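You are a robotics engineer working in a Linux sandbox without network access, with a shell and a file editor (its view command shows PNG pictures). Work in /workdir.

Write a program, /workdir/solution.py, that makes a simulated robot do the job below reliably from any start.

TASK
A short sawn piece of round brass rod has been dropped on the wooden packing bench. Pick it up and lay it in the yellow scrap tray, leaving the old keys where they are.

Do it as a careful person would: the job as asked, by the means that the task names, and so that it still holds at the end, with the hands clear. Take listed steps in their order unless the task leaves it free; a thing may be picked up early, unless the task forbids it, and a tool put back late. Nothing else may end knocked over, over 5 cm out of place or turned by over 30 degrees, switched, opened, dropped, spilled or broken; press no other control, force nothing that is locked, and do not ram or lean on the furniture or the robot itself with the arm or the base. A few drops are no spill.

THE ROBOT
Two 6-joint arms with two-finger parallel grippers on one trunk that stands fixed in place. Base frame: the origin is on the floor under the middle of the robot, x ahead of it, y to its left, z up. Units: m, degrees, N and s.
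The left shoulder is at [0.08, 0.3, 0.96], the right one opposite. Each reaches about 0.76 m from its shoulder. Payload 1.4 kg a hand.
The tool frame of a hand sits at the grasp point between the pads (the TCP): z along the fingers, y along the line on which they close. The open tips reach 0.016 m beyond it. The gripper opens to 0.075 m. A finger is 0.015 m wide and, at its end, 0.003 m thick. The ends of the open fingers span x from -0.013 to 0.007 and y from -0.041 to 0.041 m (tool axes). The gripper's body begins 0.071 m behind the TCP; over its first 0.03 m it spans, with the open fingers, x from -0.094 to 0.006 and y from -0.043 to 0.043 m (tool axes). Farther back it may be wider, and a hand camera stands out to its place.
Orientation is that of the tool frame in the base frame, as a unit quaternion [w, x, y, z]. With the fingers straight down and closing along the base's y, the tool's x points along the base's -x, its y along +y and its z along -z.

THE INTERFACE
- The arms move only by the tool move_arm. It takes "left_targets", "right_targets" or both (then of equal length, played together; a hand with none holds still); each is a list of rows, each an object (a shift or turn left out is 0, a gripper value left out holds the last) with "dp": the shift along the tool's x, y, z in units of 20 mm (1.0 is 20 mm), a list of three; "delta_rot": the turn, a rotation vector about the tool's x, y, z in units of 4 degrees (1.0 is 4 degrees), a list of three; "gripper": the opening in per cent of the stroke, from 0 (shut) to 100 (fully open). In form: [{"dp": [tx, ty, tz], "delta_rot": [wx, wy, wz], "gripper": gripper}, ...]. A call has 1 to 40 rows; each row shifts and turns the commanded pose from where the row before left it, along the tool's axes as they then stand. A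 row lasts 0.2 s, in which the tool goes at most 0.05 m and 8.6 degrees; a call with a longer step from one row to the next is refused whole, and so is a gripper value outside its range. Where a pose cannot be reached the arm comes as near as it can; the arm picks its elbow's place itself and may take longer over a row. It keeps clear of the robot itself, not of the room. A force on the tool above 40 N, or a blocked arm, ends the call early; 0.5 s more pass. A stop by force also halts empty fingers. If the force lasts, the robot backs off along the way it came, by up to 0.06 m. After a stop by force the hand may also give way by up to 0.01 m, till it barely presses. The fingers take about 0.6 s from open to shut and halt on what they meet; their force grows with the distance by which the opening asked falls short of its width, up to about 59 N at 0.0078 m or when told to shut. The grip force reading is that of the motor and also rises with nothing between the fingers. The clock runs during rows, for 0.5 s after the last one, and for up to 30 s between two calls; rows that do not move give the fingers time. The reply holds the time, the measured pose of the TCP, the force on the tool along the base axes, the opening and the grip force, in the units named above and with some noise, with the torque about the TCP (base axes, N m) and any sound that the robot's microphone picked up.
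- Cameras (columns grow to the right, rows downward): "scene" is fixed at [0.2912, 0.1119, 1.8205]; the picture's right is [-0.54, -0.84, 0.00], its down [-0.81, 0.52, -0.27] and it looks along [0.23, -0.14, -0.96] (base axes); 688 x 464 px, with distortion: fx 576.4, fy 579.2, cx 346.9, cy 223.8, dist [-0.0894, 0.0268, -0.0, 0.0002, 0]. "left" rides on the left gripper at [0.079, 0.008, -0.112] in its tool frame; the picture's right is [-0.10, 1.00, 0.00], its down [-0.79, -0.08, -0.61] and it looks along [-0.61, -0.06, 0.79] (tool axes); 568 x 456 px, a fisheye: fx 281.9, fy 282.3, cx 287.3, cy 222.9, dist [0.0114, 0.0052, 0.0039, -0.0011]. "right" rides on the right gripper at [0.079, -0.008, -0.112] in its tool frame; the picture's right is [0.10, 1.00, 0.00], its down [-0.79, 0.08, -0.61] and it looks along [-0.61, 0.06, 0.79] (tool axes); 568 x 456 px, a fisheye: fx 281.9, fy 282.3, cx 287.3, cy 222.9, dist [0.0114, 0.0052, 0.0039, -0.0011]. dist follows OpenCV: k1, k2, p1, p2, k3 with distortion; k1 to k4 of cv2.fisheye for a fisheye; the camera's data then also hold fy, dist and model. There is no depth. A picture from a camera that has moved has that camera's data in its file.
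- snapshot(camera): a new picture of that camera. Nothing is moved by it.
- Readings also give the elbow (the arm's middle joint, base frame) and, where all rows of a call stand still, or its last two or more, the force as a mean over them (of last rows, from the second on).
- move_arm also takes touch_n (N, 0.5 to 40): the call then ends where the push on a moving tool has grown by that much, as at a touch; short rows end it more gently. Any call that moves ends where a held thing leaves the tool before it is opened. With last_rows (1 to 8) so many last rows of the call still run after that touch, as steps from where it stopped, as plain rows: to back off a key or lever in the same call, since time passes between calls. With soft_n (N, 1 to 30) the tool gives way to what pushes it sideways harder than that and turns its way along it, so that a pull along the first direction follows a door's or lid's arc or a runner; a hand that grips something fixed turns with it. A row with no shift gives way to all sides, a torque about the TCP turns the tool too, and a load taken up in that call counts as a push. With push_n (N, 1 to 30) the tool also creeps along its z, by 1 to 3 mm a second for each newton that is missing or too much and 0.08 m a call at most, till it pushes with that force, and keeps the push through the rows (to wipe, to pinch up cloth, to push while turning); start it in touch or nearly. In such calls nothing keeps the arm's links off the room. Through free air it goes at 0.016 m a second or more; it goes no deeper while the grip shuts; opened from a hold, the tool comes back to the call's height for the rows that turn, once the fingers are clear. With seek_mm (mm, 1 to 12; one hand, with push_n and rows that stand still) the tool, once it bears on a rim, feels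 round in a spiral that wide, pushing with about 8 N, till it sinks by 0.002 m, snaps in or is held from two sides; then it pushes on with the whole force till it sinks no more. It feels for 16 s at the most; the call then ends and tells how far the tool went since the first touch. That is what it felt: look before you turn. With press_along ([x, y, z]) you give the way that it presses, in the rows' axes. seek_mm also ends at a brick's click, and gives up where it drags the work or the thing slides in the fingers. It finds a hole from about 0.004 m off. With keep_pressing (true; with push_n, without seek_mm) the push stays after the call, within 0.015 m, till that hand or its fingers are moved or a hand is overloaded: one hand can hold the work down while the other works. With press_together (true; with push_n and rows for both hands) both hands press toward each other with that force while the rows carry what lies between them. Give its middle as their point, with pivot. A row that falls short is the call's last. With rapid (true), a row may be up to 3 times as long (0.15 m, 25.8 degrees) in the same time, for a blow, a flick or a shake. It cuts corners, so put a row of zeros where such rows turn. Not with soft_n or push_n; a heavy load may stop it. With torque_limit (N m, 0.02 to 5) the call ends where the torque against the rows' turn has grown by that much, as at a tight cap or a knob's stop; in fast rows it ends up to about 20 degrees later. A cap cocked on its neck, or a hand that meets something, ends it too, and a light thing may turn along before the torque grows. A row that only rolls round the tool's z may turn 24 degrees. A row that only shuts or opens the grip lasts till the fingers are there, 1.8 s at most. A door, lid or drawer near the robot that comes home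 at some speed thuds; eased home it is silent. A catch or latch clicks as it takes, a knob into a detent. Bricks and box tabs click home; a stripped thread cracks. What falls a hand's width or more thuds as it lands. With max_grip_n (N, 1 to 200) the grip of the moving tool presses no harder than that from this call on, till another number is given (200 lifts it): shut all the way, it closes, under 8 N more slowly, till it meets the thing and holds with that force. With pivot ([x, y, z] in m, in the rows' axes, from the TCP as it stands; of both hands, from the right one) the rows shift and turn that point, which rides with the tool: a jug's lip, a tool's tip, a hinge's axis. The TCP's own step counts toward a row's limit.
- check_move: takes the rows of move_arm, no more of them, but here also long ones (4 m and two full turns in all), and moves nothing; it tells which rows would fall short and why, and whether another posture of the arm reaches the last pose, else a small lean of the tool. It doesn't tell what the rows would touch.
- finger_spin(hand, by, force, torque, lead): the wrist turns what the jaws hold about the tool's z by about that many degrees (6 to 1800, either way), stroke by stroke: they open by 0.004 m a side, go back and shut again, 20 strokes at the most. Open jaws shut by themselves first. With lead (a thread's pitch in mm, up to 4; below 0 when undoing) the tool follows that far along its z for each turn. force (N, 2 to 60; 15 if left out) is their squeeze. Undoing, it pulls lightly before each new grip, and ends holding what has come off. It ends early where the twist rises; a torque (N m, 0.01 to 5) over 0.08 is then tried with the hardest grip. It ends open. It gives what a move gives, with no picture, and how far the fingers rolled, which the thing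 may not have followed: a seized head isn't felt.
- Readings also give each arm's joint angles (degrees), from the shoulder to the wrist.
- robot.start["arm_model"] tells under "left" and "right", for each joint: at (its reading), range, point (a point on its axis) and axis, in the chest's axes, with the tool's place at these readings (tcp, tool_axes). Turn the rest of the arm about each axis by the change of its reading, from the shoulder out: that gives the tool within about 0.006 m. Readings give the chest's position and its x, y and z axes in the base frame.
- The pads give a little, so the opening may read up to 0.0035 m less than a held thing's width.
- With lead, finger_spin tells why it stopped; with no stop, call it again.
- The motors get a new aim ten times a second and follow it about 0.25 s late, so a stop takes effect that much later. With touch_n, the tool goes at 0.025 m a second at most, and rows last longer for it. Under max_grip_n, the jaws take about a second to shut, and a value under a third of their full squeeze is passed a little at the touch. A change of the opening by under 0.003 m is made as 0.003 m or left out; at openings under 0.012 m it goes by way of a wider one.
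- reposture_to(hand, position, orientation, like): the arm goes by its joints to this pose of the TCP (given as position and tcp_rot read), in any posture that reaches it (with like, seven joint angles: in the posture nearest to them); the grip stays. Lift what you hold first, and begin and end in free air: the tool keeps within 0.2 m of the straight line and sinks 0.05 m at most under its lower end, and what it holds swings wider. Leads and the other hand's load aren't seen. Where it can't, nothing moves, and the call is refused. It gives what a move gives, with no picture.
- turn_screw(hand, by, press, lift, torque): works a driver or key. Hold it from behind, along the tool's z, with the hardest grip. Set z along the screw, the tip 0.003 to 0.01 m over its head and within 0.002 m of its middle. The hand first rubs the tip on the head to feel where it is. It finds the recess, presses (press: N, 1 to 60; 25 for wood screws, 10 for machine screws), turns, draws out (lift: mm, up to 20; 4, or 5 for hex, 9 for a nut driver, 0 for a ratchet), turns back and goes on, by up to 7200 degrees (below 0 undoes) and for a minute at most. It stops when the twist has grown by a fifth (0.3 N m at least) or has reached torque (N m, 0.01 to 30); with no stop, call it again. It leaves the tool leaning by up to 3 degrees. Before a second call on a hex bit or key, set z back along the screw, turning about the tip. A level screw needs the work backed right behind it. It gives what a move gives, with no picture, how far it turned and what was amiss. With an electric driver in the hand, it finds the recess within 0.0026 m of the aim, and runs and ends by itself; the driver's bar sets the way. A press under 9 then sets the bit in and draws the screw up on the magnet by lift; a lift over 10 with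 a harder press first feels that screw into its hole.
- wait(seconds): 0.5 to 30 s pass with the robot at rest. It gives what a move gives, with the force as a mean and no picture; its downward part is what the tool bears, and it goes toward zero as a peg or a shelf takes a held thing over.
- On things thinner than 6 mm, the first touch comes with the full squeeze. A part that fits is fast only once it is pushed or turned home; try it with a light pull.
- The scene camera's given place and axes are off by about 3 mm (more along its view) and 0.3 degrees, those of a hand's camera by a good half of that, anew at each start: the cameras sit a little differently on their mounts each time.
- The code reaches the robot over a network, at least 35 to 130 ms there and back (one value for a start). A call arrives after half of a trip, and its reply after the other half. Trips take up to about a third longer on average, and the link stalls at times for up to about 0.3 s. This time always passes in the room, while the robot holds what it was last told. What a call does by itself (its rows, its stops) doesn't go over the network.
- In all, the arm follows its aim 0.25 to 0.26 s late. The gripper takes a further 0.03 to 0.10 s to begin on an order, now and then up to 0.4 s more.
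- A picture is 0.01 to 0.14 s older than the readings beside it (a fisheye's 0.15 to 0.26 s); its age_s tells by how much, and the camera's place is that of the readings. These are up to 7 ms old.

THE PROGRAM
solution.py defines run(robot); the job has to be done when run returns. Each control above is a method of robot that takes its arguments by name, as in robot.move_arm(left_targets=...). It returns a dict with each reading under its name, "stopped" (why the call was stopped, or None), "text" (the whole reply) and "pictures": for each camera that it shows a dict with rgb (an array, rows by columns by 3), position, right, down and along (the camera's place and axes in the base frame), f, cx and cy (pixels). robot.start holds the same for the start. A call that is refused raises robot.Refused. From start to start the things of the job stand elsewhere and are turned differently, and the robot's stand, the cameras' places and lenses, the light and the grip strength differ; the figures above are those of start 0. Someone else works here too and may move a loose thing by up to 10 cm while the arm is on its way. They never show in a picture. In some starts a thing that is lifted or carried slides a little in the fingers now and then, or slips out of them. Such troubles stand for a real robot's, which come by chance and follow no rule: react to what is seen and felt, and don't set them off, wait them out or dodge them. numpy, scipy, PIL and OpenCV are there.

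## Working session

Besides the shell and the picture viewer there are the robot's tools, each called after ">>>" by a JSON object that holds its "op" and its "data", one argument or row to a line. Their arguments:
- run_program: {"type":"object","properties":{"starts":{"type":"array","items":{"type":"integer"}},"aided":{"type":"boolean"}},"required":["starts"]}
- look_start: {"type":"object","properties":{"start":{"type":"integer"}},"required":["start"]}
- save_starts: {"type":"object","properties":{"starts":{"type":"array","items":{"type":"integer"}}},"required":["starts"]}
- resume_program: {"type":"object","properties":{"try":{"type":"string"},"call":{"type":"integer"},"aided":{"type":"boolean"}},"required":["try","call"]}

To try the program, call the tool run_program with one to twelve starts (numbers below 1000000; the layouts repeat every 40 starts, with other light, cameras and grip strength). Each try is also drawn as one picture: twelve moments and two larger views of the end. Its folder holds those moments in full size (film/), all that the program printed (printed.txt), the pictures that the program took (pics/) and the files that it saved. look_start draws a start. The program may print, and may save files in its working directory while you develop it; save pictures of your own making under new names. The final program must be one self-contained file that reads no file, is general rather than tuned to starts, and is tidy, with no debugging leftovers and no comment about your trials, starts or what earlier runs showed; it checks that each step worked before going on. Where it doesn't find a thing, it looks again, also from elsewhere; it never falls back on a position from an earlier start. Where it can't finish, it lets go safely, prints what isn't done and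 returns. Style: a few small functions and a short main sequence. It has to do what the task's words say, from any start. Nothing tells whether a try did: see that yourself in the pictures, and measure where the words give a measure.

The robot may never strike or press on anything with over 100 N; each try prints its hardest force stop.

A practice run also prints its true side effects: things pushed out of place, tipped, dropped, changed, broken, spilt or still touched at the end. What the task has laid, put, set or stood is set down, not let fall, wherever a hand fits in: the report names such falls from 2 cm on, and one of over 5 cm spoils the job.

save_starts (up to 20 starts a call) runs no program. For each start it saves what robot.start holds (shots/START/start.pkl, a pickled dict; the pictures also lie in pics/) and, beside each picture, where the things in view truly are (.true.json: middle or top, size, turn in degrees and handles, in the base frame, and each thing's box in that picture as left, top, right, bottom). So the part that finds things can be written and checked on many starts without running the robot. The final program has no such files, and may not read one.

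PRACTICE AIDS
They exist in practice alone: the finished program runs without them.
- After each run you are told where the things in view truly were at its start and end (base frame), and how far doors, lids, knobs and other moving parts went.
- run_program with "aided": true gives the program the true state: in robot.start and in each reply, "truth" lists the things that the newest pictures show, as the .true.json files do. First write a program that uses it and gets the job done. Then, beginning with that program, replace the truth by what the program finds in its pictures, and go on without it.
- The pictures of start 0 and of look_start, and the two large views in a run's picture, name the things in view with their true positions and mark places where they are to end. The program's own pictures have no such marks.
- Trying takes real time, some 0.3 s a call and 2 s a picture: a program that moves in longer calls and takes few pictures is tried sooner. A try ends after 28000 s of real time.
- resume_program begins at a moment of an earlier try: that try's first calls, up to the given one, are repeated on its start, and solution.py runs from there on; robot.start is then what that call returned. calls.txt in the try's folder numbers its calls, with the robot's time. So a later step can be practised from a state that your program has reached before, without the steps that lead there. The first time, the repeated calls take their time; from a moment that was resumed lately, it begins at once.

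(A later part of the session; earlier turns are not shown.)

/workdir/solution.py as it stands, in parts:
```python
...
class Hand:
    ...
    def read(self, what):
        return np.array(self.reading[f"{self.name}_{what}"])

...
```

```bash
cd /workdir && sed -n 1,360p dev/main.py
```

```text
"""Pick the brass rod off the bench and lay it in the yellow scrap tray.

Each round looks at the bench and does one thing: it carries the rod to the tray, or to
a clear spot where the other arm can take over, or draws it nearer if it is out of reach.

A pose is [x, y, z, heading, tilt, lean] in m and degrees. The fingers close across the
heading; tilt swings their tips toward the heading, lean swings them to its left.
"""
from collections import namedtuple

import cv2
import numpy as np
from scipy.interpolate import RegularGridInterpolator
from scipy.spatial.transform import Rotation

BENCH = 0.88                    # height of the bench top
ROD_LENGTH, ROD_RADIUS = 0.08, 0.006
TRAY_SIZE, TRAY_RIM = np.array([0.15, 0.11]), 0.03
STROKE = 0.075                  # the gripper's full opening
REACH = 0.508                   # shoulder to wrist, with the elbow still a little bent
CARRY, TRAVEL = 0.06, 0.1       # heights at which the rod and an empty hand cross the bench
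PRESS = 0.022                   # how far the aim runs ahead of a sinking hand
TOO_HIGH = 0.02                 # a hand that stops this far over its goal rests on something else
YELLOW = 0.15                   # yellowness from which a place is surely not wood
ROUNDS = 20
UP = np.array([0, 0, 1.0, 0, 0, 0])
FINGERS_DOWN = np.diag([-1.0, 1.0, -1.0])
CELL = 0.002                    # pictures are laid flat on a grid of this pitch
GRID = np.stack(np.meshgrid(np.arange(0.1, 0.95, CELL), np.arange(-0.9, 0.9, CELL), indexing="ij"), -1)

Thing = namedtuple("Thing", "xy heading score", defaults=[0])
Scene = namedtuple("Scene", "rod tray room")
Grip = namedtuple("Grip", "cost hand pose offset opening")
Drawing = namedtuple("Drawing", "cost hand pose pull")


class Setback(Exception):
    """A step did not work; the next round begins with a new look."""


class Impasse(Exception):
    """Further rounds would not help."""


# ---------------------------------------------------------------- geometry

def direction(degrees):
    return np.stack([np.cos(np.radians(degrees)), np.sin(np.radians(degrees))], -1)


def bearing(vector):
    return np.degrees(np.arctan2(vector[..., 1], vector[..., 0]))


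def length(vector):
    return np.linalg.norm(vector, axis=-1)


def line_angle(degrees):
    """The same line's angle within -90 to 90 degrees."""
    return (degrees + 90) % 180 - 90


def beyond_outline(thing, xy, size=TRAY_SIZE):
    """How far points lie outside a thing's oblong outline; below 0 inside it."""
    local = (xy - thing.xy) @ direction(thing.heading + np.array([0, 90])).T
    beyond = abs(local) - np.divide(size, 2)
    return np.maximum(beyond[..., 0], beyond[..., 1])


def ends(rod):
    return rod.xy + np.outer([-0.5, 0.5], ROD_LENGTH * direction(rod.heading))


def orientation(pose):
    angles = pose[..., [3, 5, 4]] * [1, 1, -1]
    return Rotation.from_euler("ZXY", angles, degrees=True).as_matrix() @ FINGERS_DOWN


def level(distance, heading):
    """A level shift of a pose."""
    return distance * direction(heading) @ np.eye(2, 6)


def at_height(pose, z):
    return pose + (z - pose[2]) * UP


def combinations(*values):
    return [column.ravel() for column in np.meshgrid(*values, indexing="ij")]


# ---------------------------------------------------------------- seeing

def top_view(picture, height):
    """The picture laid flat at a height over the bench; NaN where it shows nothing."""
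    points = np.dstack([GRID, np.full(GRID.shape[:2], BENCH + height)]) - picture["position"]
    x, y, z = (points @ picture[axis] for axis in ("right", "down", "along"))
    k, off_axis = picture["dist"], np.hypot(x, y) + 1e-9
    if picture["model"] == "fisheye":
        angle = np.arctan2(off_axis, z)
        radius = angle * np.polyval([k[3], k[2], k[1], k[0], 1], angle ** 2)
    else:
        slope = off_axis / z
        radius = slope * np.polyval([k[4], k[1], k[0], 1], slope ** 2)
    column = picture["cx"] + picture["f"] * radius * x / off_axis
    row = picture["cy"] + picture["fy"] * radius * y / off_axis
    rgb = cv2.GaussianBlur(np.float32(picture["rgb"]), (0, 0), 0.7)
    return cv2.remap(rgb, np.float32(column), np.float32(row), cv2.INTER_LINEAR, borderValue=(np.nan,) * 3)


def yellowness(picture, height, focus=None):
    """Map of how much yellower than the bench's wood each place is, whatever the light.

    The wood gives the commonest shade in the yellower half of the work area, or of the area round a focus.
    """
    _, green, blue = np.log(top_view(picture, height) + 8).transpose(2, 0, 1)
    shade = green - blue
    area = abs(length(GRID) - 0.7) < 0.2 if focus is None else length(GRID - focus) < 0.1
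    sample = shade[area & np.isfinite(shade)]
    if not sample.size:
        raise Setback("the camera does not show the bench")
    steps = np.float32(np.percentile(sample, np.arange(45, 101)))
    return shade - steps[(steps[12:] - steps[:-12]).argmin() + 6]


def fine_detail(picture, height):
    """Map of how much each place differs from its close surroundings, in any colour."""
    shades = np.log(top_view(picture, height) + 8)
    return 2 * abs(shades - cv2.GaussianBlur(shades, (0, 0), 1.5)).max(-1)


def shifted(image, offset):
    """A map's value at every place plus an offset."""
    return np.roll(image, tuple(-np.round(offset / CELL).astype(int)), (0, 1))


def find_bar(contrast, allowed, span=ROD_LENGTH, headings=range(0, 180, 5)):
    """The rod-wide ridge that stands out over the whole span (a key is too short), or None."""
    levelled = np.clip(np.nan_to_num(contrast), -0.03, YELLOW)
    without_glints = cv2.morphologyEx(levelled, cv2.MORPH_CLOSE, np.ones((3, 3)))
    smooth = cv2.GaussianBlur(without_glints, (0, 0), 1)
    best, best_score = None, 0.045
    for heading in headings:
        along, aside = direction(heading), 0.013 * direction(heading + 90)
        ridge = smooth - np.maximum(shifted(smooth, aside), shifted(smooth, -aside))
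        piece = sum(shifted(ridge, step * along) for step in (-0.003, 0, 0.003)) / 3
        pieces = [shifted(piece, step * span * along) for step in np.linspace(-0.41, 0.41, 5)]
        score = np.min(pieces, 0) * allowed
        if score.max() > best_score:
            peak = GRID.reshape(-1, 2)[score.argmax()]
            crest = (score > 0.7 * score.max()) & (length(GRID - peak) < span / 2)
            best_score = score.max()
            best = Thing(GRID[crest].mean(0), heading, best_score)
    find_bar.score = best_score
    return best


def find_tray(picture, last=None):
    """The yellow patch with the tray's outline. Given its last place, a hand may hide most of it."""
    yellow = yellowness(picture, TRAY_RIM / 2)
    evidence = np.float32(yellow > YELLOW) - np.float32(abs(yellow) < 0.07)
    spill = np.float32((yellow > YELLOW) | np.isnan(yellow) & (last is None))
    window = GRID[:121, :121] - GRID[60, 60]
    best, best_score = None, 0.72 if last is None else -0.1
    for heading in range(0, 180, 3):
        outside = beyond_outline(Thing(0, heading), window)
        inside, around = np.float32(outside < 0.002), np.float32(abs(outside - 0.016) < 0.01)
        score = (cv2.filter2D(evidence, -1, inside) - 2 * cv2.filter2D(spill, -1, around)) / inside.sum()
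        if last is not None:
            shift = length(GRID - last.xy)
            score = score - 0.002 * abs(line_angle(heading - last.heading)) - 1.5 * shift - (shift > 0.15)
        if score.max() > best_score:
            best, best_score = Thing(GRID.reshape(-1, 2)[score.argmax()], heading), score.max()
    find_tray.score = best_score
    return best


def bench_beside(tray, eye):
    """Map of the places that lie outside the tray and that its walls do not hide from a camera."""
    at_rim = GRID + (eye[:2] - GRID) * (TRAY_RIM - ROD_RADIUS) / (eye[2] - BENCH - ROD_RADIUS)
    return np.minimum(beyond_outline(tray, GRID), beyond_outline(tray, at_rim)) > 0.006


def near_large_patch(yellow, margin):
    """Map of the places on or near a yellow patch that is too large to be the rod."""
    _, patch, sizes, _ = cv2.connectedComponentsWithStats(np.uint8(yellow > YELLOW))
    large = (patch > 0) & (sizes[patch, cv2.CC_STAT_AREA] * CELL ** 2 > 5 * ROD_LENGTH * ROD_RADIUS)
    return cv2.distanceTransform(np.uint8(~large), cv2.DIST_C, 3) * CELL < margin


def find_on_bench(picture, tray=None, allowed=True):
    """A yellowish bar that is not cut off by the view or part of a larger patch. A known tray is left out first."""
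    outside = bench_beside(tray, picture["position"]) if tray else True
    yellow = np.where(outside, np.nan_to_num(yellowness(picture, ROD_RADIUS), nan=1), -1)
    return find_bar(yellow, allowed & outside & ~near_large_patch(yellow, 0.007))


def find_in_tray(picture, tray):
    """The rod within the rim, where it is the only thing on a smooth floor, unless a grey arm is in the way."""
    inside = beyond_outline(tray, GRID) < -0.013
    arms = cv2.erode(np.uint8(yellowness(picture, TRAY_RIM) < -0.1), np.ones((7, 7)))
    if not arms[inside].any():
        return find_bar(fine_detail(picture, TRAY_RIM) * inside, inside, 0.06)


def find_rod(picture, tray, overview):
    """The clearest sight of the rod, or None.

    In later views a strip of a large yellow thing may pass for it, so those of the first overview are left out.
    A hand's camera, whose tilt is uncertain, is trusted close by only.
    """
    allowed = picture is overview or ~near_large_patch(yellowness(overview, ROD_RADIUS), 0.05)
    if picture["model"] == "fisheye":
        return find_on_bench(picture, None, allowed & (length(GRID - picture["position"][:2]) < 0.33))
    sights = find_on_bench(picture, tray, allowed), find_in_tray(picture, tray)
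    return max(filter(None, sights), key=lambda rod: rod.score, default=None)


def bare_room(picture, rod):
    """A function that gives the distance from points to the nearest key or other thing, the rod apart."""
    yellow = cv2.medianBlur(np.nan_to_num(yellowness(picture, 0), nan=-1), 5)
    bare = (yellow > -0.15) & (yellow < 0.1) | (beyond_outline(rod, GRID, (ROD_LENGTH, 2 * ROD_RADIUS)) < 0.012)
    distance = cv2.distanceTransform(np.uint8(bare), cv2.DIST_L2, 3) * np.float64(CELL)
    return RegularGridInterpolator((GRID[:, 0, 0], GRID[0, :, 1]), distance, bounds_error=False, fill_value=0)


# ---------------------------------------------------------------- planning

def wrist_place(shoulder, pose):
    """How far out from and above the shoulder the wrist is, and whether its joints are within their ranges."""
    axes = orientation(pose)
    x, y, z = axes[..., 0], axes[..., 1], axes[..., 2]
    joint = pose[..., :3] - 0.1663 * z - 0.044 * x - [*shoulder, 0.96]
    outward = joint[..., :2] / length(joint[..., :2])[..., None]
    pitch = np.arctan2(-z[..., 2], (z[..., :2] * outward).sum(-1))
    yaw_axis = np.concatenate([outward * np.sin(pitch)[..., None], np.cos(pitch)[..., None]], -1)
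    roll = np.degrees(np.arctan2((y * yaw_axis).sum(-1), -(x * yaw_axis).sum(-1)))
    out, up = length(joint[..., :2]) - 0.02 - 0.074 * np.cos(pitch), joint[..., 2] + 0.074 * np.sin(pitch)
    distance = np.minimum(np.hypot(out, up), REACH)
    forearm_rise = np.arcsin(up / distance) - np.arccos(distance / 0.516)
    return out, up, (abs(roll) < 110) & (np.degrees(pitch + forearm_rise) < 100) & (distance > 0.3)


def touching(xy, heading, tilt, lean):
    """Poses with the fingertips on the bench and the axis of a rod at xy between them."""
    pose = np.column_stack([xy, 0 * heading, heading, tilt, lean])
    axes = orientation(pose)
    height = abs(axes[:, 2]) @ [0.007, 0.0085, 0.016]
    pose[:, :3] += axes[:, :, 2] * ((height - ROD_RADIUS) / axes[:, 2, 2])[:, None]
    pose[:, 2] += BENCH + ROD_RADIUS
    return pose


def hand_points(pose, opening):
    """Points at the fingertips, along the fingers' outer edges, and under the gripper's body and camera."""
    fingers = [(x, side * (opening / 2 + 0.003 + 0.025 * k), 0.016 - 0.072 * k)
               for k in np.linspace(0, 1, 9) for side in (-1, 1) for x in (-0.011, 0.007)]
    body = [(x, y, -0.071) for x in (-0.094, 0.006) for y in (-0.043, 0.043)]
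    camera = [(x, y, z) for x, z in ((0.05, -0.1), (0.091, -0.103), (0.104, -0.119)) for y in (-0.02, 0.02)]
    points = pose[:, None, :3] + np.array(fingers + body + camera) @ orientation(pose).transpose(0, 2, 1)
    return points[:, :4], points[:, :len(fingers)], points[:, len(fingers):]


def over(value, allowance, scale):
    """A cost that grows once a value passes its allowance."""
    return (np.maximum(value - allowance, 0) / scale) ** 2


def wall_gap(points, tray, side=1):
    """How far points stay from the tray's wall, from outside or (side -1) inside; below 0 they would push it."""
    aside, above = side * beyond_outline(tray, points[..., :2]), points[..., 2] - BENCH - TRAY_RIM
    return np.where((aside > 0) & (above > 0), np.hypot(aside, above), np.maximum(aside, above)).min(1)


def pose_cost(hand, pose, opening, tray, least_gap=-0.008):
    """The cost of stretching the arm and of bringing the hand near the bench or the tray's wall."""
    out, up, allowed = wrist_place(hand.shoulder, pose)
    allowed &= wrist_place(hand.shoulder, pose + (TRAVEL - 0.015) * UP)[2]
    distance = np.hypot(out, up)
    tips, fingers, body = hand_points(pose, opening)
    # Both fingers must come down on the same side of the wall, or they would pinch it.
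    side = np.sign(beyond_outline(tray, tips[:, :1, :2]))
    tray_gap = np.minimum(wall_gap(fingers, tray, side), wall_gap(body, tray))
    bench_gap = body[..., 2].min(1) - BENCH
    allowed &= (distance < REACH) & (wall_gap(tips, tray, side) > 0.003) & (tray_gap > least_gap) & (bench_gap > 0.004)
    cost = (over(distance, 0.49, 0.012) + over(-bench_gap, -0.04, 0.012)
            + over(-tray_gap, -0.025, 0.008) + over(-tray_gap, -0.006, 0.002))
    return np.where(allowed, cost, np.inf)


def tray_goals(tray):
    """Rows of x, y, heading and cost: ways for the rod to lie in the tray, best far from its walls."""
    along, across, turn = combinations(np.arange(-3, 4) * 0.01, np.arange(-2, 3) * 0.01, np.arange(-90, 90, 10))
    xy = tray.xy + np.column_stack([along, across]) @ direction(tray.heading + np.array([0, 90]))
    half = ROD_LENGTH / 2 * direction(tray.heading + turn)
    gap = -np.maximum(beyond_outline(tray, xy + half), beyond_outline(tray, xy - half))
    return np.column_stack([xy, tray.heading + turn, over(-gap, -0.037, 0.009)])[gap > 0.014]


def bench_goals(scene, taker):
    """The same for clear spots on the bench, best where the taker can pick the rod up with ease.

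    They keep well back from the front edge, since wood that shows below it looks like more bench.
    """
    spots = GRID[::5, ::10].reshape(-1, 2)
    room, room_in_front = scene.room(spots), scene.room(spots - 0.07 * direction(bearing(spots)))
    clear = (room > 0.05) & (room_in_front > 0.02) & (beyond_outline(scene.tray, spots) > 0.05)
    index, skew = combinations(np.flatnonzero(clear), np.arange(-45, 46, 15))
    xy = spots[index]
    away = xy - taker.shoulder
    cost = (3 + over(length(away), 0.56, 0.04) + over(-length(away), -0.45, 0.03) + (skew / 30) ** 2
            + over(-room[index], -0.08, 0.02) + over(-room_in_front[index], -0.06, 0.015)
            + over(length(xy - scene.rod.xy), 0, 0.4))
    return np.column_stack([xy, bearing(away) + skew, cost])[cost.argsort()[:600]]


def plan_laying(hand, tilt, offset, goals, tray):
    """Cost and pose of the best way to lay a rod down whose middle lies an offset ahead of the fingers."""
    index, lean = combinations(np.arange(len(goals)), np.arange(-45, 46, 15))
    xy, heading, cost = goals[index, :2], goals[index, 2], goals[index, 3]
    outward = bearing(xy - hand.shoulder)
    heading = outward + line_angle(heading - outward)
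    pose = touching(xy - offset * direction(heading), heading, tilt + 0 * lean, lean)
    cost = cost + (lean / 35) ** 2 + pose_cost(hand, pose, 0.02, tray)
    return cost.min(), pose[cost.argmin()]


def plan_grip(hand, tilt, offset, scene):
    """The best grip with this tilt and offset. The rod may lie askew: the closing fingers turn it."""
    rod = scene.rod
    turn, lean = combinations(np.arange(-90, 91, 5), np.arange(-20, 21, 4))
    heading = bearing(rod.xy - hand.shoulder) + turn
    skew = line_angle(heading - rod.heading)
    # A leaning hand sweeps the bench with its lower finger only, so the rod has to lie on that side.
    aside = 0.025 * np.sin(np.radians(lean))[:, None] * direction(heading + 90)
    pose = touching(rod.xy - offset * direction(heading - skew) + aside, heading, tilt + 0 * lean, lean)
    # The upper fingertip must still reach down beside the rod, which lies the wider the more it is askew.
    width = 2 * ROD_RADIUS * (1 + abs(np.sin(np.radians(skew)))) / np.maximum(np.cos(np.radians(skew)), 0.1)
    upper_tip = (width + 0.003) * abs(np.sin(np.radians(lean)))
    # The rod's ends swing and shoot forward as it is turned, so they need room.
    turned = pose[:, None, :2] + (offset + ROD_LENGTH * np.array([[-0.5], [0.5]])) * direction(heading)[:, None]
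    swing_cost = over(-scene.room(turned).min(1), -0.05 * abs(np.sin(np.radians(skew))), 0.008)
    common_cost = swing_cost + (upper_tip / 0.003) ** 2 + (offset / 0.015) ** 2
    grips = []
    for opening, penalty in ((0.07, 0), (0.045, 2), (0.03, 4), (0.021, 10)):
        cost = common_cost + penalty + (skew * 0.07 / opening / 25) ** 2
        cost += over(-scene.room(hand_points(pose, opening)[0][..., :2]).min(1), -0.016, 0.006)
        cost += pose_cost(hand, pose, opening, scene.tray)
        cost[(abs(skew) > 46) | (upper_tip > 0.0062)] = np.inf
        grips.append(Grip(cost.min(), hand, pose[cost.argmin()], offset, opening))
    return min(grips, key=lambda grip: grip.cost)


def all_goals(hands, scene):
    taker = min(hands, key=lambda hand: length(scene.tray.xy - hand.shoulder))
    in_tray, on_bench = tray_goals(scene.tray), bench_goals(scene, taker)
    on_bench[:, 3] += min(plan_laying(taker, tilt, 0.01, in_tray, scene.tray)[0] for tilt in (15, 30, 45))
    return np.vstack([in_tray, on_bench])
```

```bash
cd /workdir && sed -n 360,720p dev/main.py; cat dev/final.py
```

```text
def choose_grip(hands, scene, limit):
    """The grip that makes picking up and laying down easiest together, or None if all cost more than a limit."""
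    goals = all_goals(hands, scene)
    grips = [plan_grip(hand, tilt, offset, scene)
             for hand in hands for tilt in (0, 10, 20, 30, 35, 40, 45) for offset in (-0.02, 0, 0.01, 0.02)]
    limit = min(limit, max(10, 2 + min(grip.cost for grip in grips)))
    return min((grip for grip in grips if grip.cost < limit), default=None,
               key=lambda grip: grip.cost + plan_laying(grip.hand, grip.pose[4], grip.offset, goals, scene.tray)[0])


def plan_drawing(hand, scene):
    """The best way to lay the shut fingers over a far rod, or over its near end, and draw it in."""
    rod = scene.rod
    swing, side, lean, offset, overlap = combinations(
        np.arange(-40, 41, 5), [-1, 1], np.arange(32, 69, 3), np.arange(6) * 0.01, [0.012, 0.02, 0.03])
    outward = bearing(rod.xy - hand.shoulder)
    along = direction(outward + line_angle(rod.heading - outward))
    tips = rod.xy - offset[:, None] * along + overlap[:, None] * direction(outward + swing)
    pose = np.column_stack([tips, BENCH + 0.013 + 0 * side, outward + swing - 90 * side, 0 * side, lean * side])
    pose[:, :3] -= 0.016 * orientation(pose)[:, :, 2]
    pull = level(-np.clip(length(rod.xy - hand.shoulder) - 0.56, 0.06, 0.12), outward + swing)
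    cost = (offset / 0.015) ** 2 + ((0.03 - overlap) / 0.008) ** 2 + (swing / 15) ** 2
    for part in (0, 0.5, 1):
        room = scene.room(np.linspace(*ends(rod), 3) + part * pull[:, None, :2]).min(1)
        cost += pose_cost(hand, pose + part * pull, 0, scene.tray, least_gap=0.008) / 6
        cost += np.where(room > 0, over(-room, -0.025, 0.008), np.inf)
    return Drawing(cost.min(), hand, pose[cost.argmin()], pull[cost.argmin()])


def choose_drawing(hands, scene):
    """The easier hand's drawing, or None if the rod is near enough already or cannot be drawn."""
    if all(length(scene.rod.xy - hand.shoulder) > 0.6 for hand in hands):
        drawing = min((plan_drawing(hand, scene) for hand in hands), key=lambda plan: plan.cost)
        return drawing if drawing.cost < np.inf else None


# ---------------------------------------------------------------- moving

class Hand:
    """One arm. It keeps track of its aim, the commanded pose, since rows are steps from that."""

    def __init__(self, robot, name):
        self.robot, self.name, self.reading = robot, name, robot.start
        self.shoulder = np.array([0.06, 0.3 if name == "left" else -0.3])
        self.take_aim_from_reading()
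        self.outward = bearing(self.pose[:2] - self.shoulder)
        self.last_grip = self.pose

    def read(self, what):
        return np.array(self.reading[f"{self.name}_{what}"])

    def look(self, camera):
        return self.robot.snapshot(camera=camera)["pictures"][camera]

    def measured(self):
        return self.read("position"), Rotation.from_quat(np.roll(self.read("tcp_rot"), -1)).as_matrix()

    def take_aim_from_reading(self):
        position, axes = self.aim = self.measured()
        heading, lean, tilt = Rotation.from_matrix(axes @ FINGERS_DOWN).as_euler("ZXY", degrees=True)
        self.pose = np.array([*position, heading, -tilt, lean])

    def is_off_aim(self):
        position, axes = self.measured()
        turn = Rotation.from_matrix(self.aim[1].T @ axes).as_rotvec(degrees=True)
        return length(position - self.aim[0]) > 0.021 or length(turn) > 3.5

    def row_to(self, pose):
        """The row that takes the aim to a pose, drawn in where the arm would come too near straight."""
        out, up, _ = wrist_place(self.shoulder, pose)
        excess = max(out - np.sqrt(REACH ** 2 - up ** 2), 0)
        position = (pose - level(excess, bearing(pose[:2] - self.shoulder)))[:3]
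        (last_position, last_axes), axes = self.aim, orientation(pose)
        self.aim, self.pose = (position, axes), pose
        return {"dp": (last_axes.T @ (position - last_position) / 0.02).tolist(),
                "delta_rot": (Rotation.from_matrix(last_axes.T @ axes).as_rotvec(degrees=True) / 4).tolist()}

    def send(self, rows):
        for first in range(0, len(rows), 40):
            try:
                self.reading = self.robot.move_arm(**{f"{self.name}_targets": rows[first:first + 40]})
                trouble = self.reading["stopped"]
            except self.robot.Refused as refusal:
                trouble = f"refused: {refusal}"
            if trouble:
                self.take_aim_from_reading()
                raise Setback(f"a move of the {self.name} arm ended early ({trouble})")

    def move(self, *poses, step=0.025, opening=None):
        rows = []
        for pose in poses:
            way = abs(pose - self.pose)
            count = int(max(length(way[:3]) / step, way[3:].sum() / 7)) + 1
            rows += [self.row_to(between) for between in np.linspace(self.pose, pose, count + 1)[1:]]
        if opening is not None:
            rows[0]["gripper"] = 100 * min(opening / STROKE, 1)
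        self.send(rows)

    def fly(self, *poses, **manner):
        """Move through free air and make sure of arriving: the robot resets an aim that it cannot follow."""
        self.move(*poses, **manner)
        if self.is_off_aim():
            self.take_aim_from_reading()
            self.move(poses[-1], step=0.012)
        if self.is_off_aim():
            raise Setback(f"the {self.name} hand does not get to its place")

    def travel(self, pose, opening=None):
        """Go to a pose by way of a height above everything on the bench."""
        self.fly(at_height(self.pose, BENCH + TRAVEL))
        self.fly(at_height(pose, BENCH + TRAVEL), pose, opening=opening)

    def stand_out(self, distance, height, swing=0, tilt=0):
        heading = self.outward + swing
        pose = np.array([*self.shoulder + distance * direction(heading), BENCH + height, heading, tilt, 0])
        if not np.allclose(self.pose, pose):
            self.travel(pose)

    def hover(self, pose):
        """Cross to a pose at carrying height, and wait over it just higher than the tray's rim."""
        if not np.allclose(self.pose, pose + 0.04 * UP):
            self.fly(at_height(self.pose, pose[2] + CARRY), pose + CARRY * UP, step=0.02)
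            self.move(pose + 0.04 * UP)

    def sink(self, pose):
        """Go down at a pose until the hand stops following; returns how far over the pose that is.

        The aim never runs far ahead of the hand, so the soft joints press with a few newtons only.
        """
        self.move(pose + 0.02 * UP, step=0.01)
        before = np.inf
        while -0.025 < (height := self.read("position")[2] - pose[2]) < before - 0.002:
            self.move(pose + (height - PRESS) * UP, step=0.007)
            before = height
        return height

    def lift(self, inward=0):
        """Go up a little too far and back, which leaves the joints' friction no slack downward."""
        pose = at_height(self.pose, self.read("position")[2] + CARRY) + level(inward, bearing(self.pose))
        self.fly(pose + 0.015 * UP, pose, step=0.012)

    def shut(self):
        """Shut gently. A leaning hand sinks meanwhile, so that its lower finger stays on the bench."""
        start, opening = self.pose, min(self.read("gripper_width"), STROKE)
        self.last_grip = at_height(start, self.read("position")[2])
        sink = (opening / 2 - ROD_RADIUS) * abs(self.aim[1][2, 1])
        rows = [dict(self.row_to(start - part * sink * UP), gripper=100 * (1 - part) * opening / STROKE)
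                for part in np.arange(1, 8) / 8]
        self.send(rows + [{"gripper": 0}, {}])

    def let_go(self):
        """Stop pressing down, then open."""
        self.move(at_height(self.pose, self.read("position")[2] - 0.006), step=0.008)
        self.move(self.pose, self.pose, opening=self.read("gripper_width") + 0.017)
        if self.holds_something():
            raise Setback(f"the {self.name} hand did not open")

    def holds_something(self):
        return self.read("gripper_width") > 0.002 and self.read("gripper_force") > 12

    def holds_rod(self):
        return 0.007 < self.read("gripper_width") < 0.0135

    def check_hold(self):
        if not self.holds_rod():
            raise Setback(f"the rod has left the {self.name} hand")


# ---------------------------------------------------------------- steps

def has_moved(before, after):
    return length(after.xy - before.xy) > 0.012 or abs(line_angle(after.heading - before.heading)) > 12


def sideways_error(hand, rod):
    """How far to the side of its place the hand's camera sees the rod; None if it is not there.

    Only the bearing is used: the camera's tilt is too uncertain to judge distance by.
    """
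    picture = hand.look(hand.name)
    eye = np.array(picture["position"][:2])
    distance, ahead = length(rod.xy - eye), bearing(rod.xy - eye)
    aside = (GRID - eye) @ direction(ahead + 90) * distance / length(GRID - eye)
    in_line = (abs(aside) < 0.035) & (abs((GRID - eye) @ direction(ahead) / distance - 1.25) < 0.7)
    seen = find_bar(yellowness(picture, ROD_RADIUS, rod.xy), in_line, 0.055, rod.heading + np.arange(-20, 21, 5))
    if seen:
        return level(distance * np.sin(np.radians(bearing(seen.xy - eye) - ahead)), ahead + 90)


def line_up(hand, pose, opening, scene, retries):
    """Hover over a pose, make sure that nothing has moved meanwhile, and return the sideways correction.

    On a retry the rod has been seen twice in this place, so it need not show from under the hand.
    """
    hand.travel(pose + 0.05 * UP, opening=opening)
    error = sideways_error(hand, scene.rod)
    print("   sideways", error, find_bar.score, pose)
    picture = hand.look("scene")
    if has_moved(scene.tray, find_tray(picture, scene.tray) or scene.tray):
        raise Setback("the tray has moved")
    if not retries and (error is None or has_moved(scene.rod, find_on_bench(picture, scene.tray) or scene.rod)):
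        raise Setback("the rod is no longer where it was")
    return 0 if error is None else error


def draw_nearer(drawing, scene, retries):
    """The fingertip is narrow and sits a little off its reading, so each retry aims and leans differently."""
    cost, hand, pose, pull = drawing
    print("   draw", hand.name, cost, pose, pull, retries)
    pose = pose + level((0, 0.011, -0.011)[retries % 3], pose[3])
    pose[5] += np.sign(pose[5]) * (0, -5, 4)[retries // 3 % 3]
    line_up(hand, pose, 0, scene, retries)
    hand.sink(pose)
    hand.move(hand.pose + pull, step=0.008)


def pick_up(grip, scene, retries):
    """Grip and lift the rod; returns how much higher than planned the bench was felt."""
    hand = grip.hand
    pose = grip.pose + grip.opening / 2 * abs(np.sin(np.radians(grip.pose[5]))) * UP
    pose += line_up(hand, pose, grip.opening, scene, retries)
    pose += level((0, 0.005, -0.005)[retries % 3], pose[3] + 90)
    hand.move(pose + 0.045 * UP)
    if hand.sink(pose) > TOO_HIGH and retries < 3:
        raise Setback(f"the {hand.name} hand came down on something")
    hand.shut()
    if not hand.holds_rod():
        hand.let_go()
        raise Setback(f"the {hand.name} hand missed the rod or caught something else with it")
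    felt = hand.read("position")[2] - grip.pose[2]
    hand.lift(inward=0.02)      # over the bench and away from its edge
    hand.check_hold()
    return felt


def carry(hands, grip, scene, felt):
    """Bring the rod over its goal, following the tray if that has moved; returns the pose to lay it down in."""
    hand = grip.hand
    for _ in range(2):
        cost, pose = plan_laying(hand, grip.pose[4], grip.offset, all_goals(hands, scene), scene.tray)
        print("   lay", cost, pose, "felt", felt, "rod", pose[:2] + grip.offset * direction(pose[3]), scene.tray)
        if cost == np.inf:
            break
        hand.hover(pose + felt * UP)
        hand.check_hold()
        tray = find_tray(hand.look("scene"), scene.tray) or scene.tray
        print("   tray", tray, find_tray.score)
        if not has_moved(scene.tray, tray):
            return pose + felt * UP
        scene = scene._replace(tray=tray)
    raise Setback("there is no place within reach to lay the rod")


def lay_down(hand, pose):
    """Let go only once the rod rests. Where it comes to rest high, as on the rim, try a little beside."""
    for shift in (0, -0.02, 0.02, 0):
        place = pose + level(shift, pose[3])
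        hand.hover(place)
        height = hand.sink(place)
        print("   height", height)
        if height < TOO_HIGH:
            break
    hand.let_go()
    hand.lift()


def clear_hands(hands):
    """Put back whatever a hand still holds, and draw both hands out of the view."""
    for hand in hands:
        if hand.holds_something():
            lay_down(hand, hand.last_grip)
        hand.stand_out(0.26, TRAVEL)


def views(hands):
    """Pictures of the bench: from above, then, as long as more are needed, with each hand out over it."""
    yield hands[0].look("scene")
    for hand in hands:
        for swing in (-35, 0, 35):
            hand.stand_out(0.42, 0.15, swing, tilt=20)
            yield hand.look("scene")
            yield hand.look(hand.name)
        clear_hands(hands)


def survey(hands, last):
    """Find the tray and the rod. The last round's scene helps where the tray is now partly hidden."""
    clear_hands(hands)
    tray = overview = None
    for picture in views(hands):
        overview = overview or picture
        tray = tray or find_tray(picture) or last and find_tray(picture, last.tray)
        rod = tray and find_rod(picture, tray, overview)
        print("   survey", rod, tray)
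        if rod:
            clear_hands(hands)
            return Scene(rod, tray, bare_room(picture, rod))
    raise Impasse(f"the {'rod' if tray else 'tray'} is nowhere to be seen")


def lies_in_tray(scene):
    return beyond_outline(scene.tray, ends(scene.rod)).max() < -0.003


def bring_on(hands, scene, retries):
    """Take the rod one stage toward the tray."""
    drawing = choose_drawing(hands, scene)
    grip = choose_grip(hands, scene, limit=10 + drawing.cost if drawing else np.inf)
    if grip:
        print("   grip", grip.hand.name, round(grip.cost, 1), *grip[2:])
        felt = pick_up(grip, scene, retries)
        lay_down(grip.hand, carry(hands, grip, scene, felt))
    elif drawing:
        draw_nearer(drawing, scene, retries)
    else:
        raise Impasse("neither hand can get at the rod")


def run(robot):
    hands = [Hand(robot, "left"), Hand(robot, "right")]
    scene, retries = None, 0
    for rounds_left in range(ROUNDS, -1, -1):
        try:
            last, scene = scene, survey(hands, scene)
            if lies_in_tray(scene):
                print("Done: the rod lies in the yellow tray.")
                return
            retries = retries + 1 if last and not has_moved(last.rod, scene.rod) else 0
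            if rounds_left:
                bring_on(hands, scene, retries)
        except Setback as setback:
            print(f"Setback: {setback}.")
        except Impasse as impasse:
            print(f"Giving up: {impasse}.")
            break
    print("Not done: the rod has not been seen lying in the yellow tray.")
"""Strip the debugging lines from dev/main.py and write solution.py."""
import re
s=open('dev/main.py').read()
s=s.replace('''        height = hand.sink(place)
        print("   height", height)
        if height < TOO_HIGH:''','''        if hand.sink(place) < TOO_HIGH:''')
s=s.replace("    cost, hand, pose, pull = drawing\n","    _, hand, pose, pull = drawing\n")
s=re.sub(r'(?m)^ *print\("   .*\n','',s)
s=re.sub(r'(?m)^ *find_(bar|tray)\.score = .*\n','',s)
open('solution.py','w').write(s)
```

```bash
cd /workdir && for d in runs/0{2,3}*; do if [ -f $d/log.txt ]; then grep -H "left the tool" $d/log.txt | grep -v Setback | sed 's/stopped in/ /' | cut -c1-200 | awk '{print $1,$2,$3,$4,$5,$6,$7,$8}' | paste - <(grep "left the tool" $d/log.txt | grep -v Setback | grep -o "row [0-9]*"); fi; done; echo; for d in runs/028*; do grep -H -o "row [0-9]* ([a-z]* hand): the held" $d/printed.txt; done; for d in runs/027*; do grep -H -o "row [0-9]* ([a-z]* hand): the held" $d/printed.txt; done
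```

```text
runs/020_start1034/log.txt: 19.3 l lift.0.6 [0.5667, 0.2764, 0.9326] e[	row 5
runs/020_start1034/log.txt: 55.0 l lift.0.7 [0.6234, 0.2551, 0.9564] e[-5.	row 10
runs/020_start1034/log.txt: 73.8 l lift.0.8 [0.6533, 0.2587, 0.9297] e[	row 6
runs/020_start1034/log.txt: 97.1 l run.7.4 [0.5281, 0.1246, 0.951] e[22.	row 9
runs/022_start1302/log.txt: 46.5 l lift.1.4 [0.5429, 0.1076, 0.9572] e[-8.	row 8
runs/022_start1302/log.txt: 72.3 l lift.0.4 [0.5769, 0.1303, 0.9579] e[-0.	row 11
runs/023_start1364/log.txt: 52.0 l lift.0.4 [0.5574, 0.1918, 0.9384] e[	row 6
runs/023_start1364/log.txt: 110.1 l hover.2.1 [0.548, 0.0236, 0.9568] e[10.	row 8
runs/023_start1372/log.txt: 26.8 l lift.0.9 [0.6258, 0.1773, 0.9535] e[	row 7
runs/023_start1372/log.txt: 116.8 l hover.4.6 [0.4767, 0.0356, 0.9465] e[14.	row 8
runs/025_start1405/log.txt: 168.9 l lift.0.7 [0.6799, 0.1451, 0.9629] e[	row 8
runs/025_start1415/log.txt: 27.5 l lift.1.5 [0.6192, 0.2325, 0.9657] e[-7.	row 10
runs/028_start2001/log.txt: 29.1 r lift.0.7 [0.4901, 0.1396, 0.9403] e[	row 8
runs/028_start2013/log.txt: 214.3 r hover.1.3 [0.6304, -0.0729, 0.969] e[-1.	row 8
runs/028_start2014/log.txt: 69.1 r lift.1.0 [0.5069, -0.0068, 0.9842] e[-1.	row 10
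runs/028_start2015/log.txt: 29.3 l hover.31.1 [0.6422, 0.0944, 0.9547] e[	row 8
runs/031_start1466/log.txt: 67.0 r lift.0.5 [0.52, 0.0938, 0.9595] e[	row 7
runs/031_start1466/log.txt: 94.1 r lift.1.6 [0.5068, 0.102, 0.9332] e[	row 7
runs/031_start1471/log.txt: 28.2 l lift.1.3 [0.6202, 0.1093, 0.9485] e[-2.	row 8
runs/031_start1471/log.txt: 82.1 l lift.1.3 [0.6766, 0.1884, 0.9437] e[	row 8
runs/031_start1471/log.txt: 107.9 l lift.1.1 [0.6782, 0.2017, 0.9476] e[-1.	row 8
runs/031_start1471/log.txt: 136.7 l hover.45.3 [0.6478, 0.1489, 0.9489] e[	row 8

runs/028_start2001/printed.txt:row 8 (right hand): the held
runs/028_start2013/printed.txt:row 8 (right hand): the held
runs/028_start2014/printed.txt:row 10 (right hand): the held
runs/028_start2015/printed.txt:row 8 (left hand): the held
runs/027_start2013/printed.txt:row 10 (right hand): the held
runs/027_start2014/printed.txt:row 14 (right hand): the held
runs/027_start2015/printed.txt:row 5 (left hand): the held
runs/027_start2018/printed.txt:row 6 (left hand): the held
```

```bash
cd /workdir && grep -v "travel\." runs/031_start1471/log.txt | cut -c1-170 | sed -n 5,22p; ls runs/031_start1471 runs/031_start1471/film; cat dev/spy.py
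```

```text
   sideways [-0.0004 -0.0003  0.      0.      0.      0.    ] 0.142048 [  0.6416   0.0985   0.9026 -59.8336  40.       8.    ]
      snap 2 scene  ROD [0.646, 0.083, 0.886] y75.0 t0
  17.8 l pick_up.0.5      [0.6234, 0.1054, 0.9547] e[-1.  1.  7.] F[-3.  1.  1.] w0.0700 g0  ROD [0.646, 0.083, 0.886] y75.0 t0
  19.0 l sink.0.6         [0.6328, 0.1008, 0.9317] e[-1.  0.  9.] F[ 2. -2.  2.] w0.0700 g0  ROD [0.646, 0.083, 0.886] y75.0 t0
  19.9 l sink.0.5         [0.6379, 0.1001, 0.9169] e[-0.  1.  7.] F[-10.   3.  -1.] w0.0700 g0  ROD [0.646, 0.083, 0.886] y75.0 t0
  21.1 l sink.0.7         [0.642, 0.0987, 0.9028] e[1. 0. 8.] F[ 3. -1.  2.] w0.0700 g0  ROD [0.646, 0.083, 0.886] y75.0 t0
  22.2 l sink.1.1         [0.641, 0.098, 0.8978] e[-0. -0. 17.] F[ 7. -1.  6.] w0.0700 g0  ROD [0.646, 0.083, 0.886] y75.0 t0
  23.0 l sink.1.3         [0.641, 0.0979, 0.8974] e[-0. -0. 22.] F[ 6. -0.  8.] w0.0700 g0  ROD [0.646, 0.083, 0.886] y75.0 t0
  26.2 l shut.3.4         [0.6494, 0.0954, 0.8972] e[ 8. -3. 25.] F[-4.  2.  3.] w0.0112 g50  ROD [0.663, 0.08, 0.886] y122.0 t1
  28.2 l lift.1.3         [0.6202, 0.1093, 0.9485] e[-2. -5. -9.] F[ 1. -0. -3.] w0.0000 g39 stopped in row 8 (left hand): the held thing left the tool; the commanded pos
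Setback: a move of the left arm ended early (stopped in row 8 (left hand): the held thing left the tool; the commanded pose is now the measured one).
      snap 3 scene  ROD [0.642, 0.086, 0.886] y122.0 t0
   survey Thing(xy=array([0.6412, 0.0911]), heading=120, score=np.float32(0.14837794)) Thing(xy=array([ 0.62 , -0.144]), heading=75, score=0)
   grip left 1.0 [  0.6351   0.0984   0.8973 -44.7728  40.       4.    ] 0 0.07
      snap 4 left  ROD [0.642, 0.086, 0.886] y122.0 t0
   sideways [0.0013 0.0012 0.     0.     0.     0.    ] 0.097384416 [  0.6351   0.0984   0.8997 -44.7728  40.       4.    ]
      snap 5 scene  ROD [0.642, 0.086, 0.886] y122.0 t0
  45.3 l pick_up.0.5      [0.628, 0.1035, 0.9503] e[-2.  2.  6.] F[-4.  1.  0.] w0.0700 g0  ROD [0.648, 0.093, 0.886] y122.0 t0
runs/031_start1471:
calls.txt
film
film.png
log.pkl
log.txt
pics
printed.txt
solution.py

runs/031_start1471/film:
00_0s.png
01_15s.png
02_33s.png
03_49s.png
04_69s.png
05_87s.png
06_101s.png
07_121s.png
08_150s.png
09_167s.png
10_203s.png
11_221s.png


import pickle, sys
np.set_printoptions(precision=4, suppress=True, linewidth=200)
_real_print = print
_lines = []
def print(*a):
    text = ' '.join(str(x) for x in a)
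    _lines.append(text)
    if not text.startswith(' '): _real_print(text)
class Spy:
    def __init__(s, robot):
        s.robot, s.start, s.Refused, s.log, s.last = robot, robot.start, robot.Refused, [], robot.start
    def tr(s, r):
        o = ''
        for t in r.get('truth') or []:
            if t['name'] == 'plug follower': o += ' ROD %s y%s t%s' % (t['centre'], t['yaw'], t['tilt'])
            if t['name'] == 'brass scrap tray' and 'centre' in t and (t['centre'], t['yaw']) != getattr(s, 'tray', None): s.tray = (t['centre'], t['yaw']); o += ' TRAY %s y%s' % (t['centre'][:2], t['yaw'])
        return o
    def move_arm(s, **k):
        r = s.last = s.robot.move_arm(**k)
        f = sys._getframe(1); hand = f.f_locals['self']; h = hand.name
        g = f.f_back
        while g.f_code.co_name in ('move', 'fly'): g = g.f_back
        who = g.f_code.co_name + '.%.1f' % length(Rotation.from_matrix(hand.aim[1].T @ Rotation.from_quat(np.roll(r[h + '_tcp_rot'], -1)).as_matrix()).as_rotvec(degrees=True))
        for key in r:
            if 'out of reach' in key: print('SHORT', who, r[key])
        e = np.round((np.array(r[h + '_position']) - hand.aim[0]) * 1e3)
        print(' %5.1f %s %-16s %s e%s F%s w%.4f g%.0f %s%s' % (r['t'], h[0], who, r[h + '_position'], e, np.round(r[h + '_wrist_force']), r[h + '_gripper_width'], r[h + '_gripper_force'], r['stopped'] or '', s.tr(r)))
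        return r
    def snapshot(s, camera):
        r = s.robot.snapshot(camera=camera)
        f = sys._getframe(2)
        s.log.append((f.f_code.co_name, camera, r, s.last)); print('      snap', len(s.log) - 1, camera, s.tr(r))
        return r
    def __getattr__(s, n): return getattr(s.robot, n)
_resync = Hand.take_aim_from_reading
def _logged(self):
    if sys._getframe(1).f_code.co_name == 'fly': print('RESYNC', self.name, self.reading['t'])
    _resync(self)
Hand.take_aim_from_reading = _logged
_run = run
def run(robot):
    s = Spy(robot)
    try: _run(s)
    finally:
        pickle.dump(s.log, open('log.pkl', 'wb'))
        open('log.txt', 'w').write('\n'.join(_lines) + '\n')
```

```bash
cd /workdir && python3 dev/final.py && cp solution.py dev/final_v2.py && awk 'length>120' solution.py; grep -n 'print\|\.score =\|open(\|truth' solution.py; wc -l solution.py; python3 -m pyflakes solution.py 2>/dev/null; python3 -c "import ast;ast.parse(open('solution.py').read())"
```

```text
677:                print("Done: the rod lies in the yellow tray.")
683:            print(f"Setback: {setback}.")
685:            print(f"Giving up: {impasse}.")
687:    print("Not done: the rod has not been seen lying in the yellow tray.")
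687 solution.py
```

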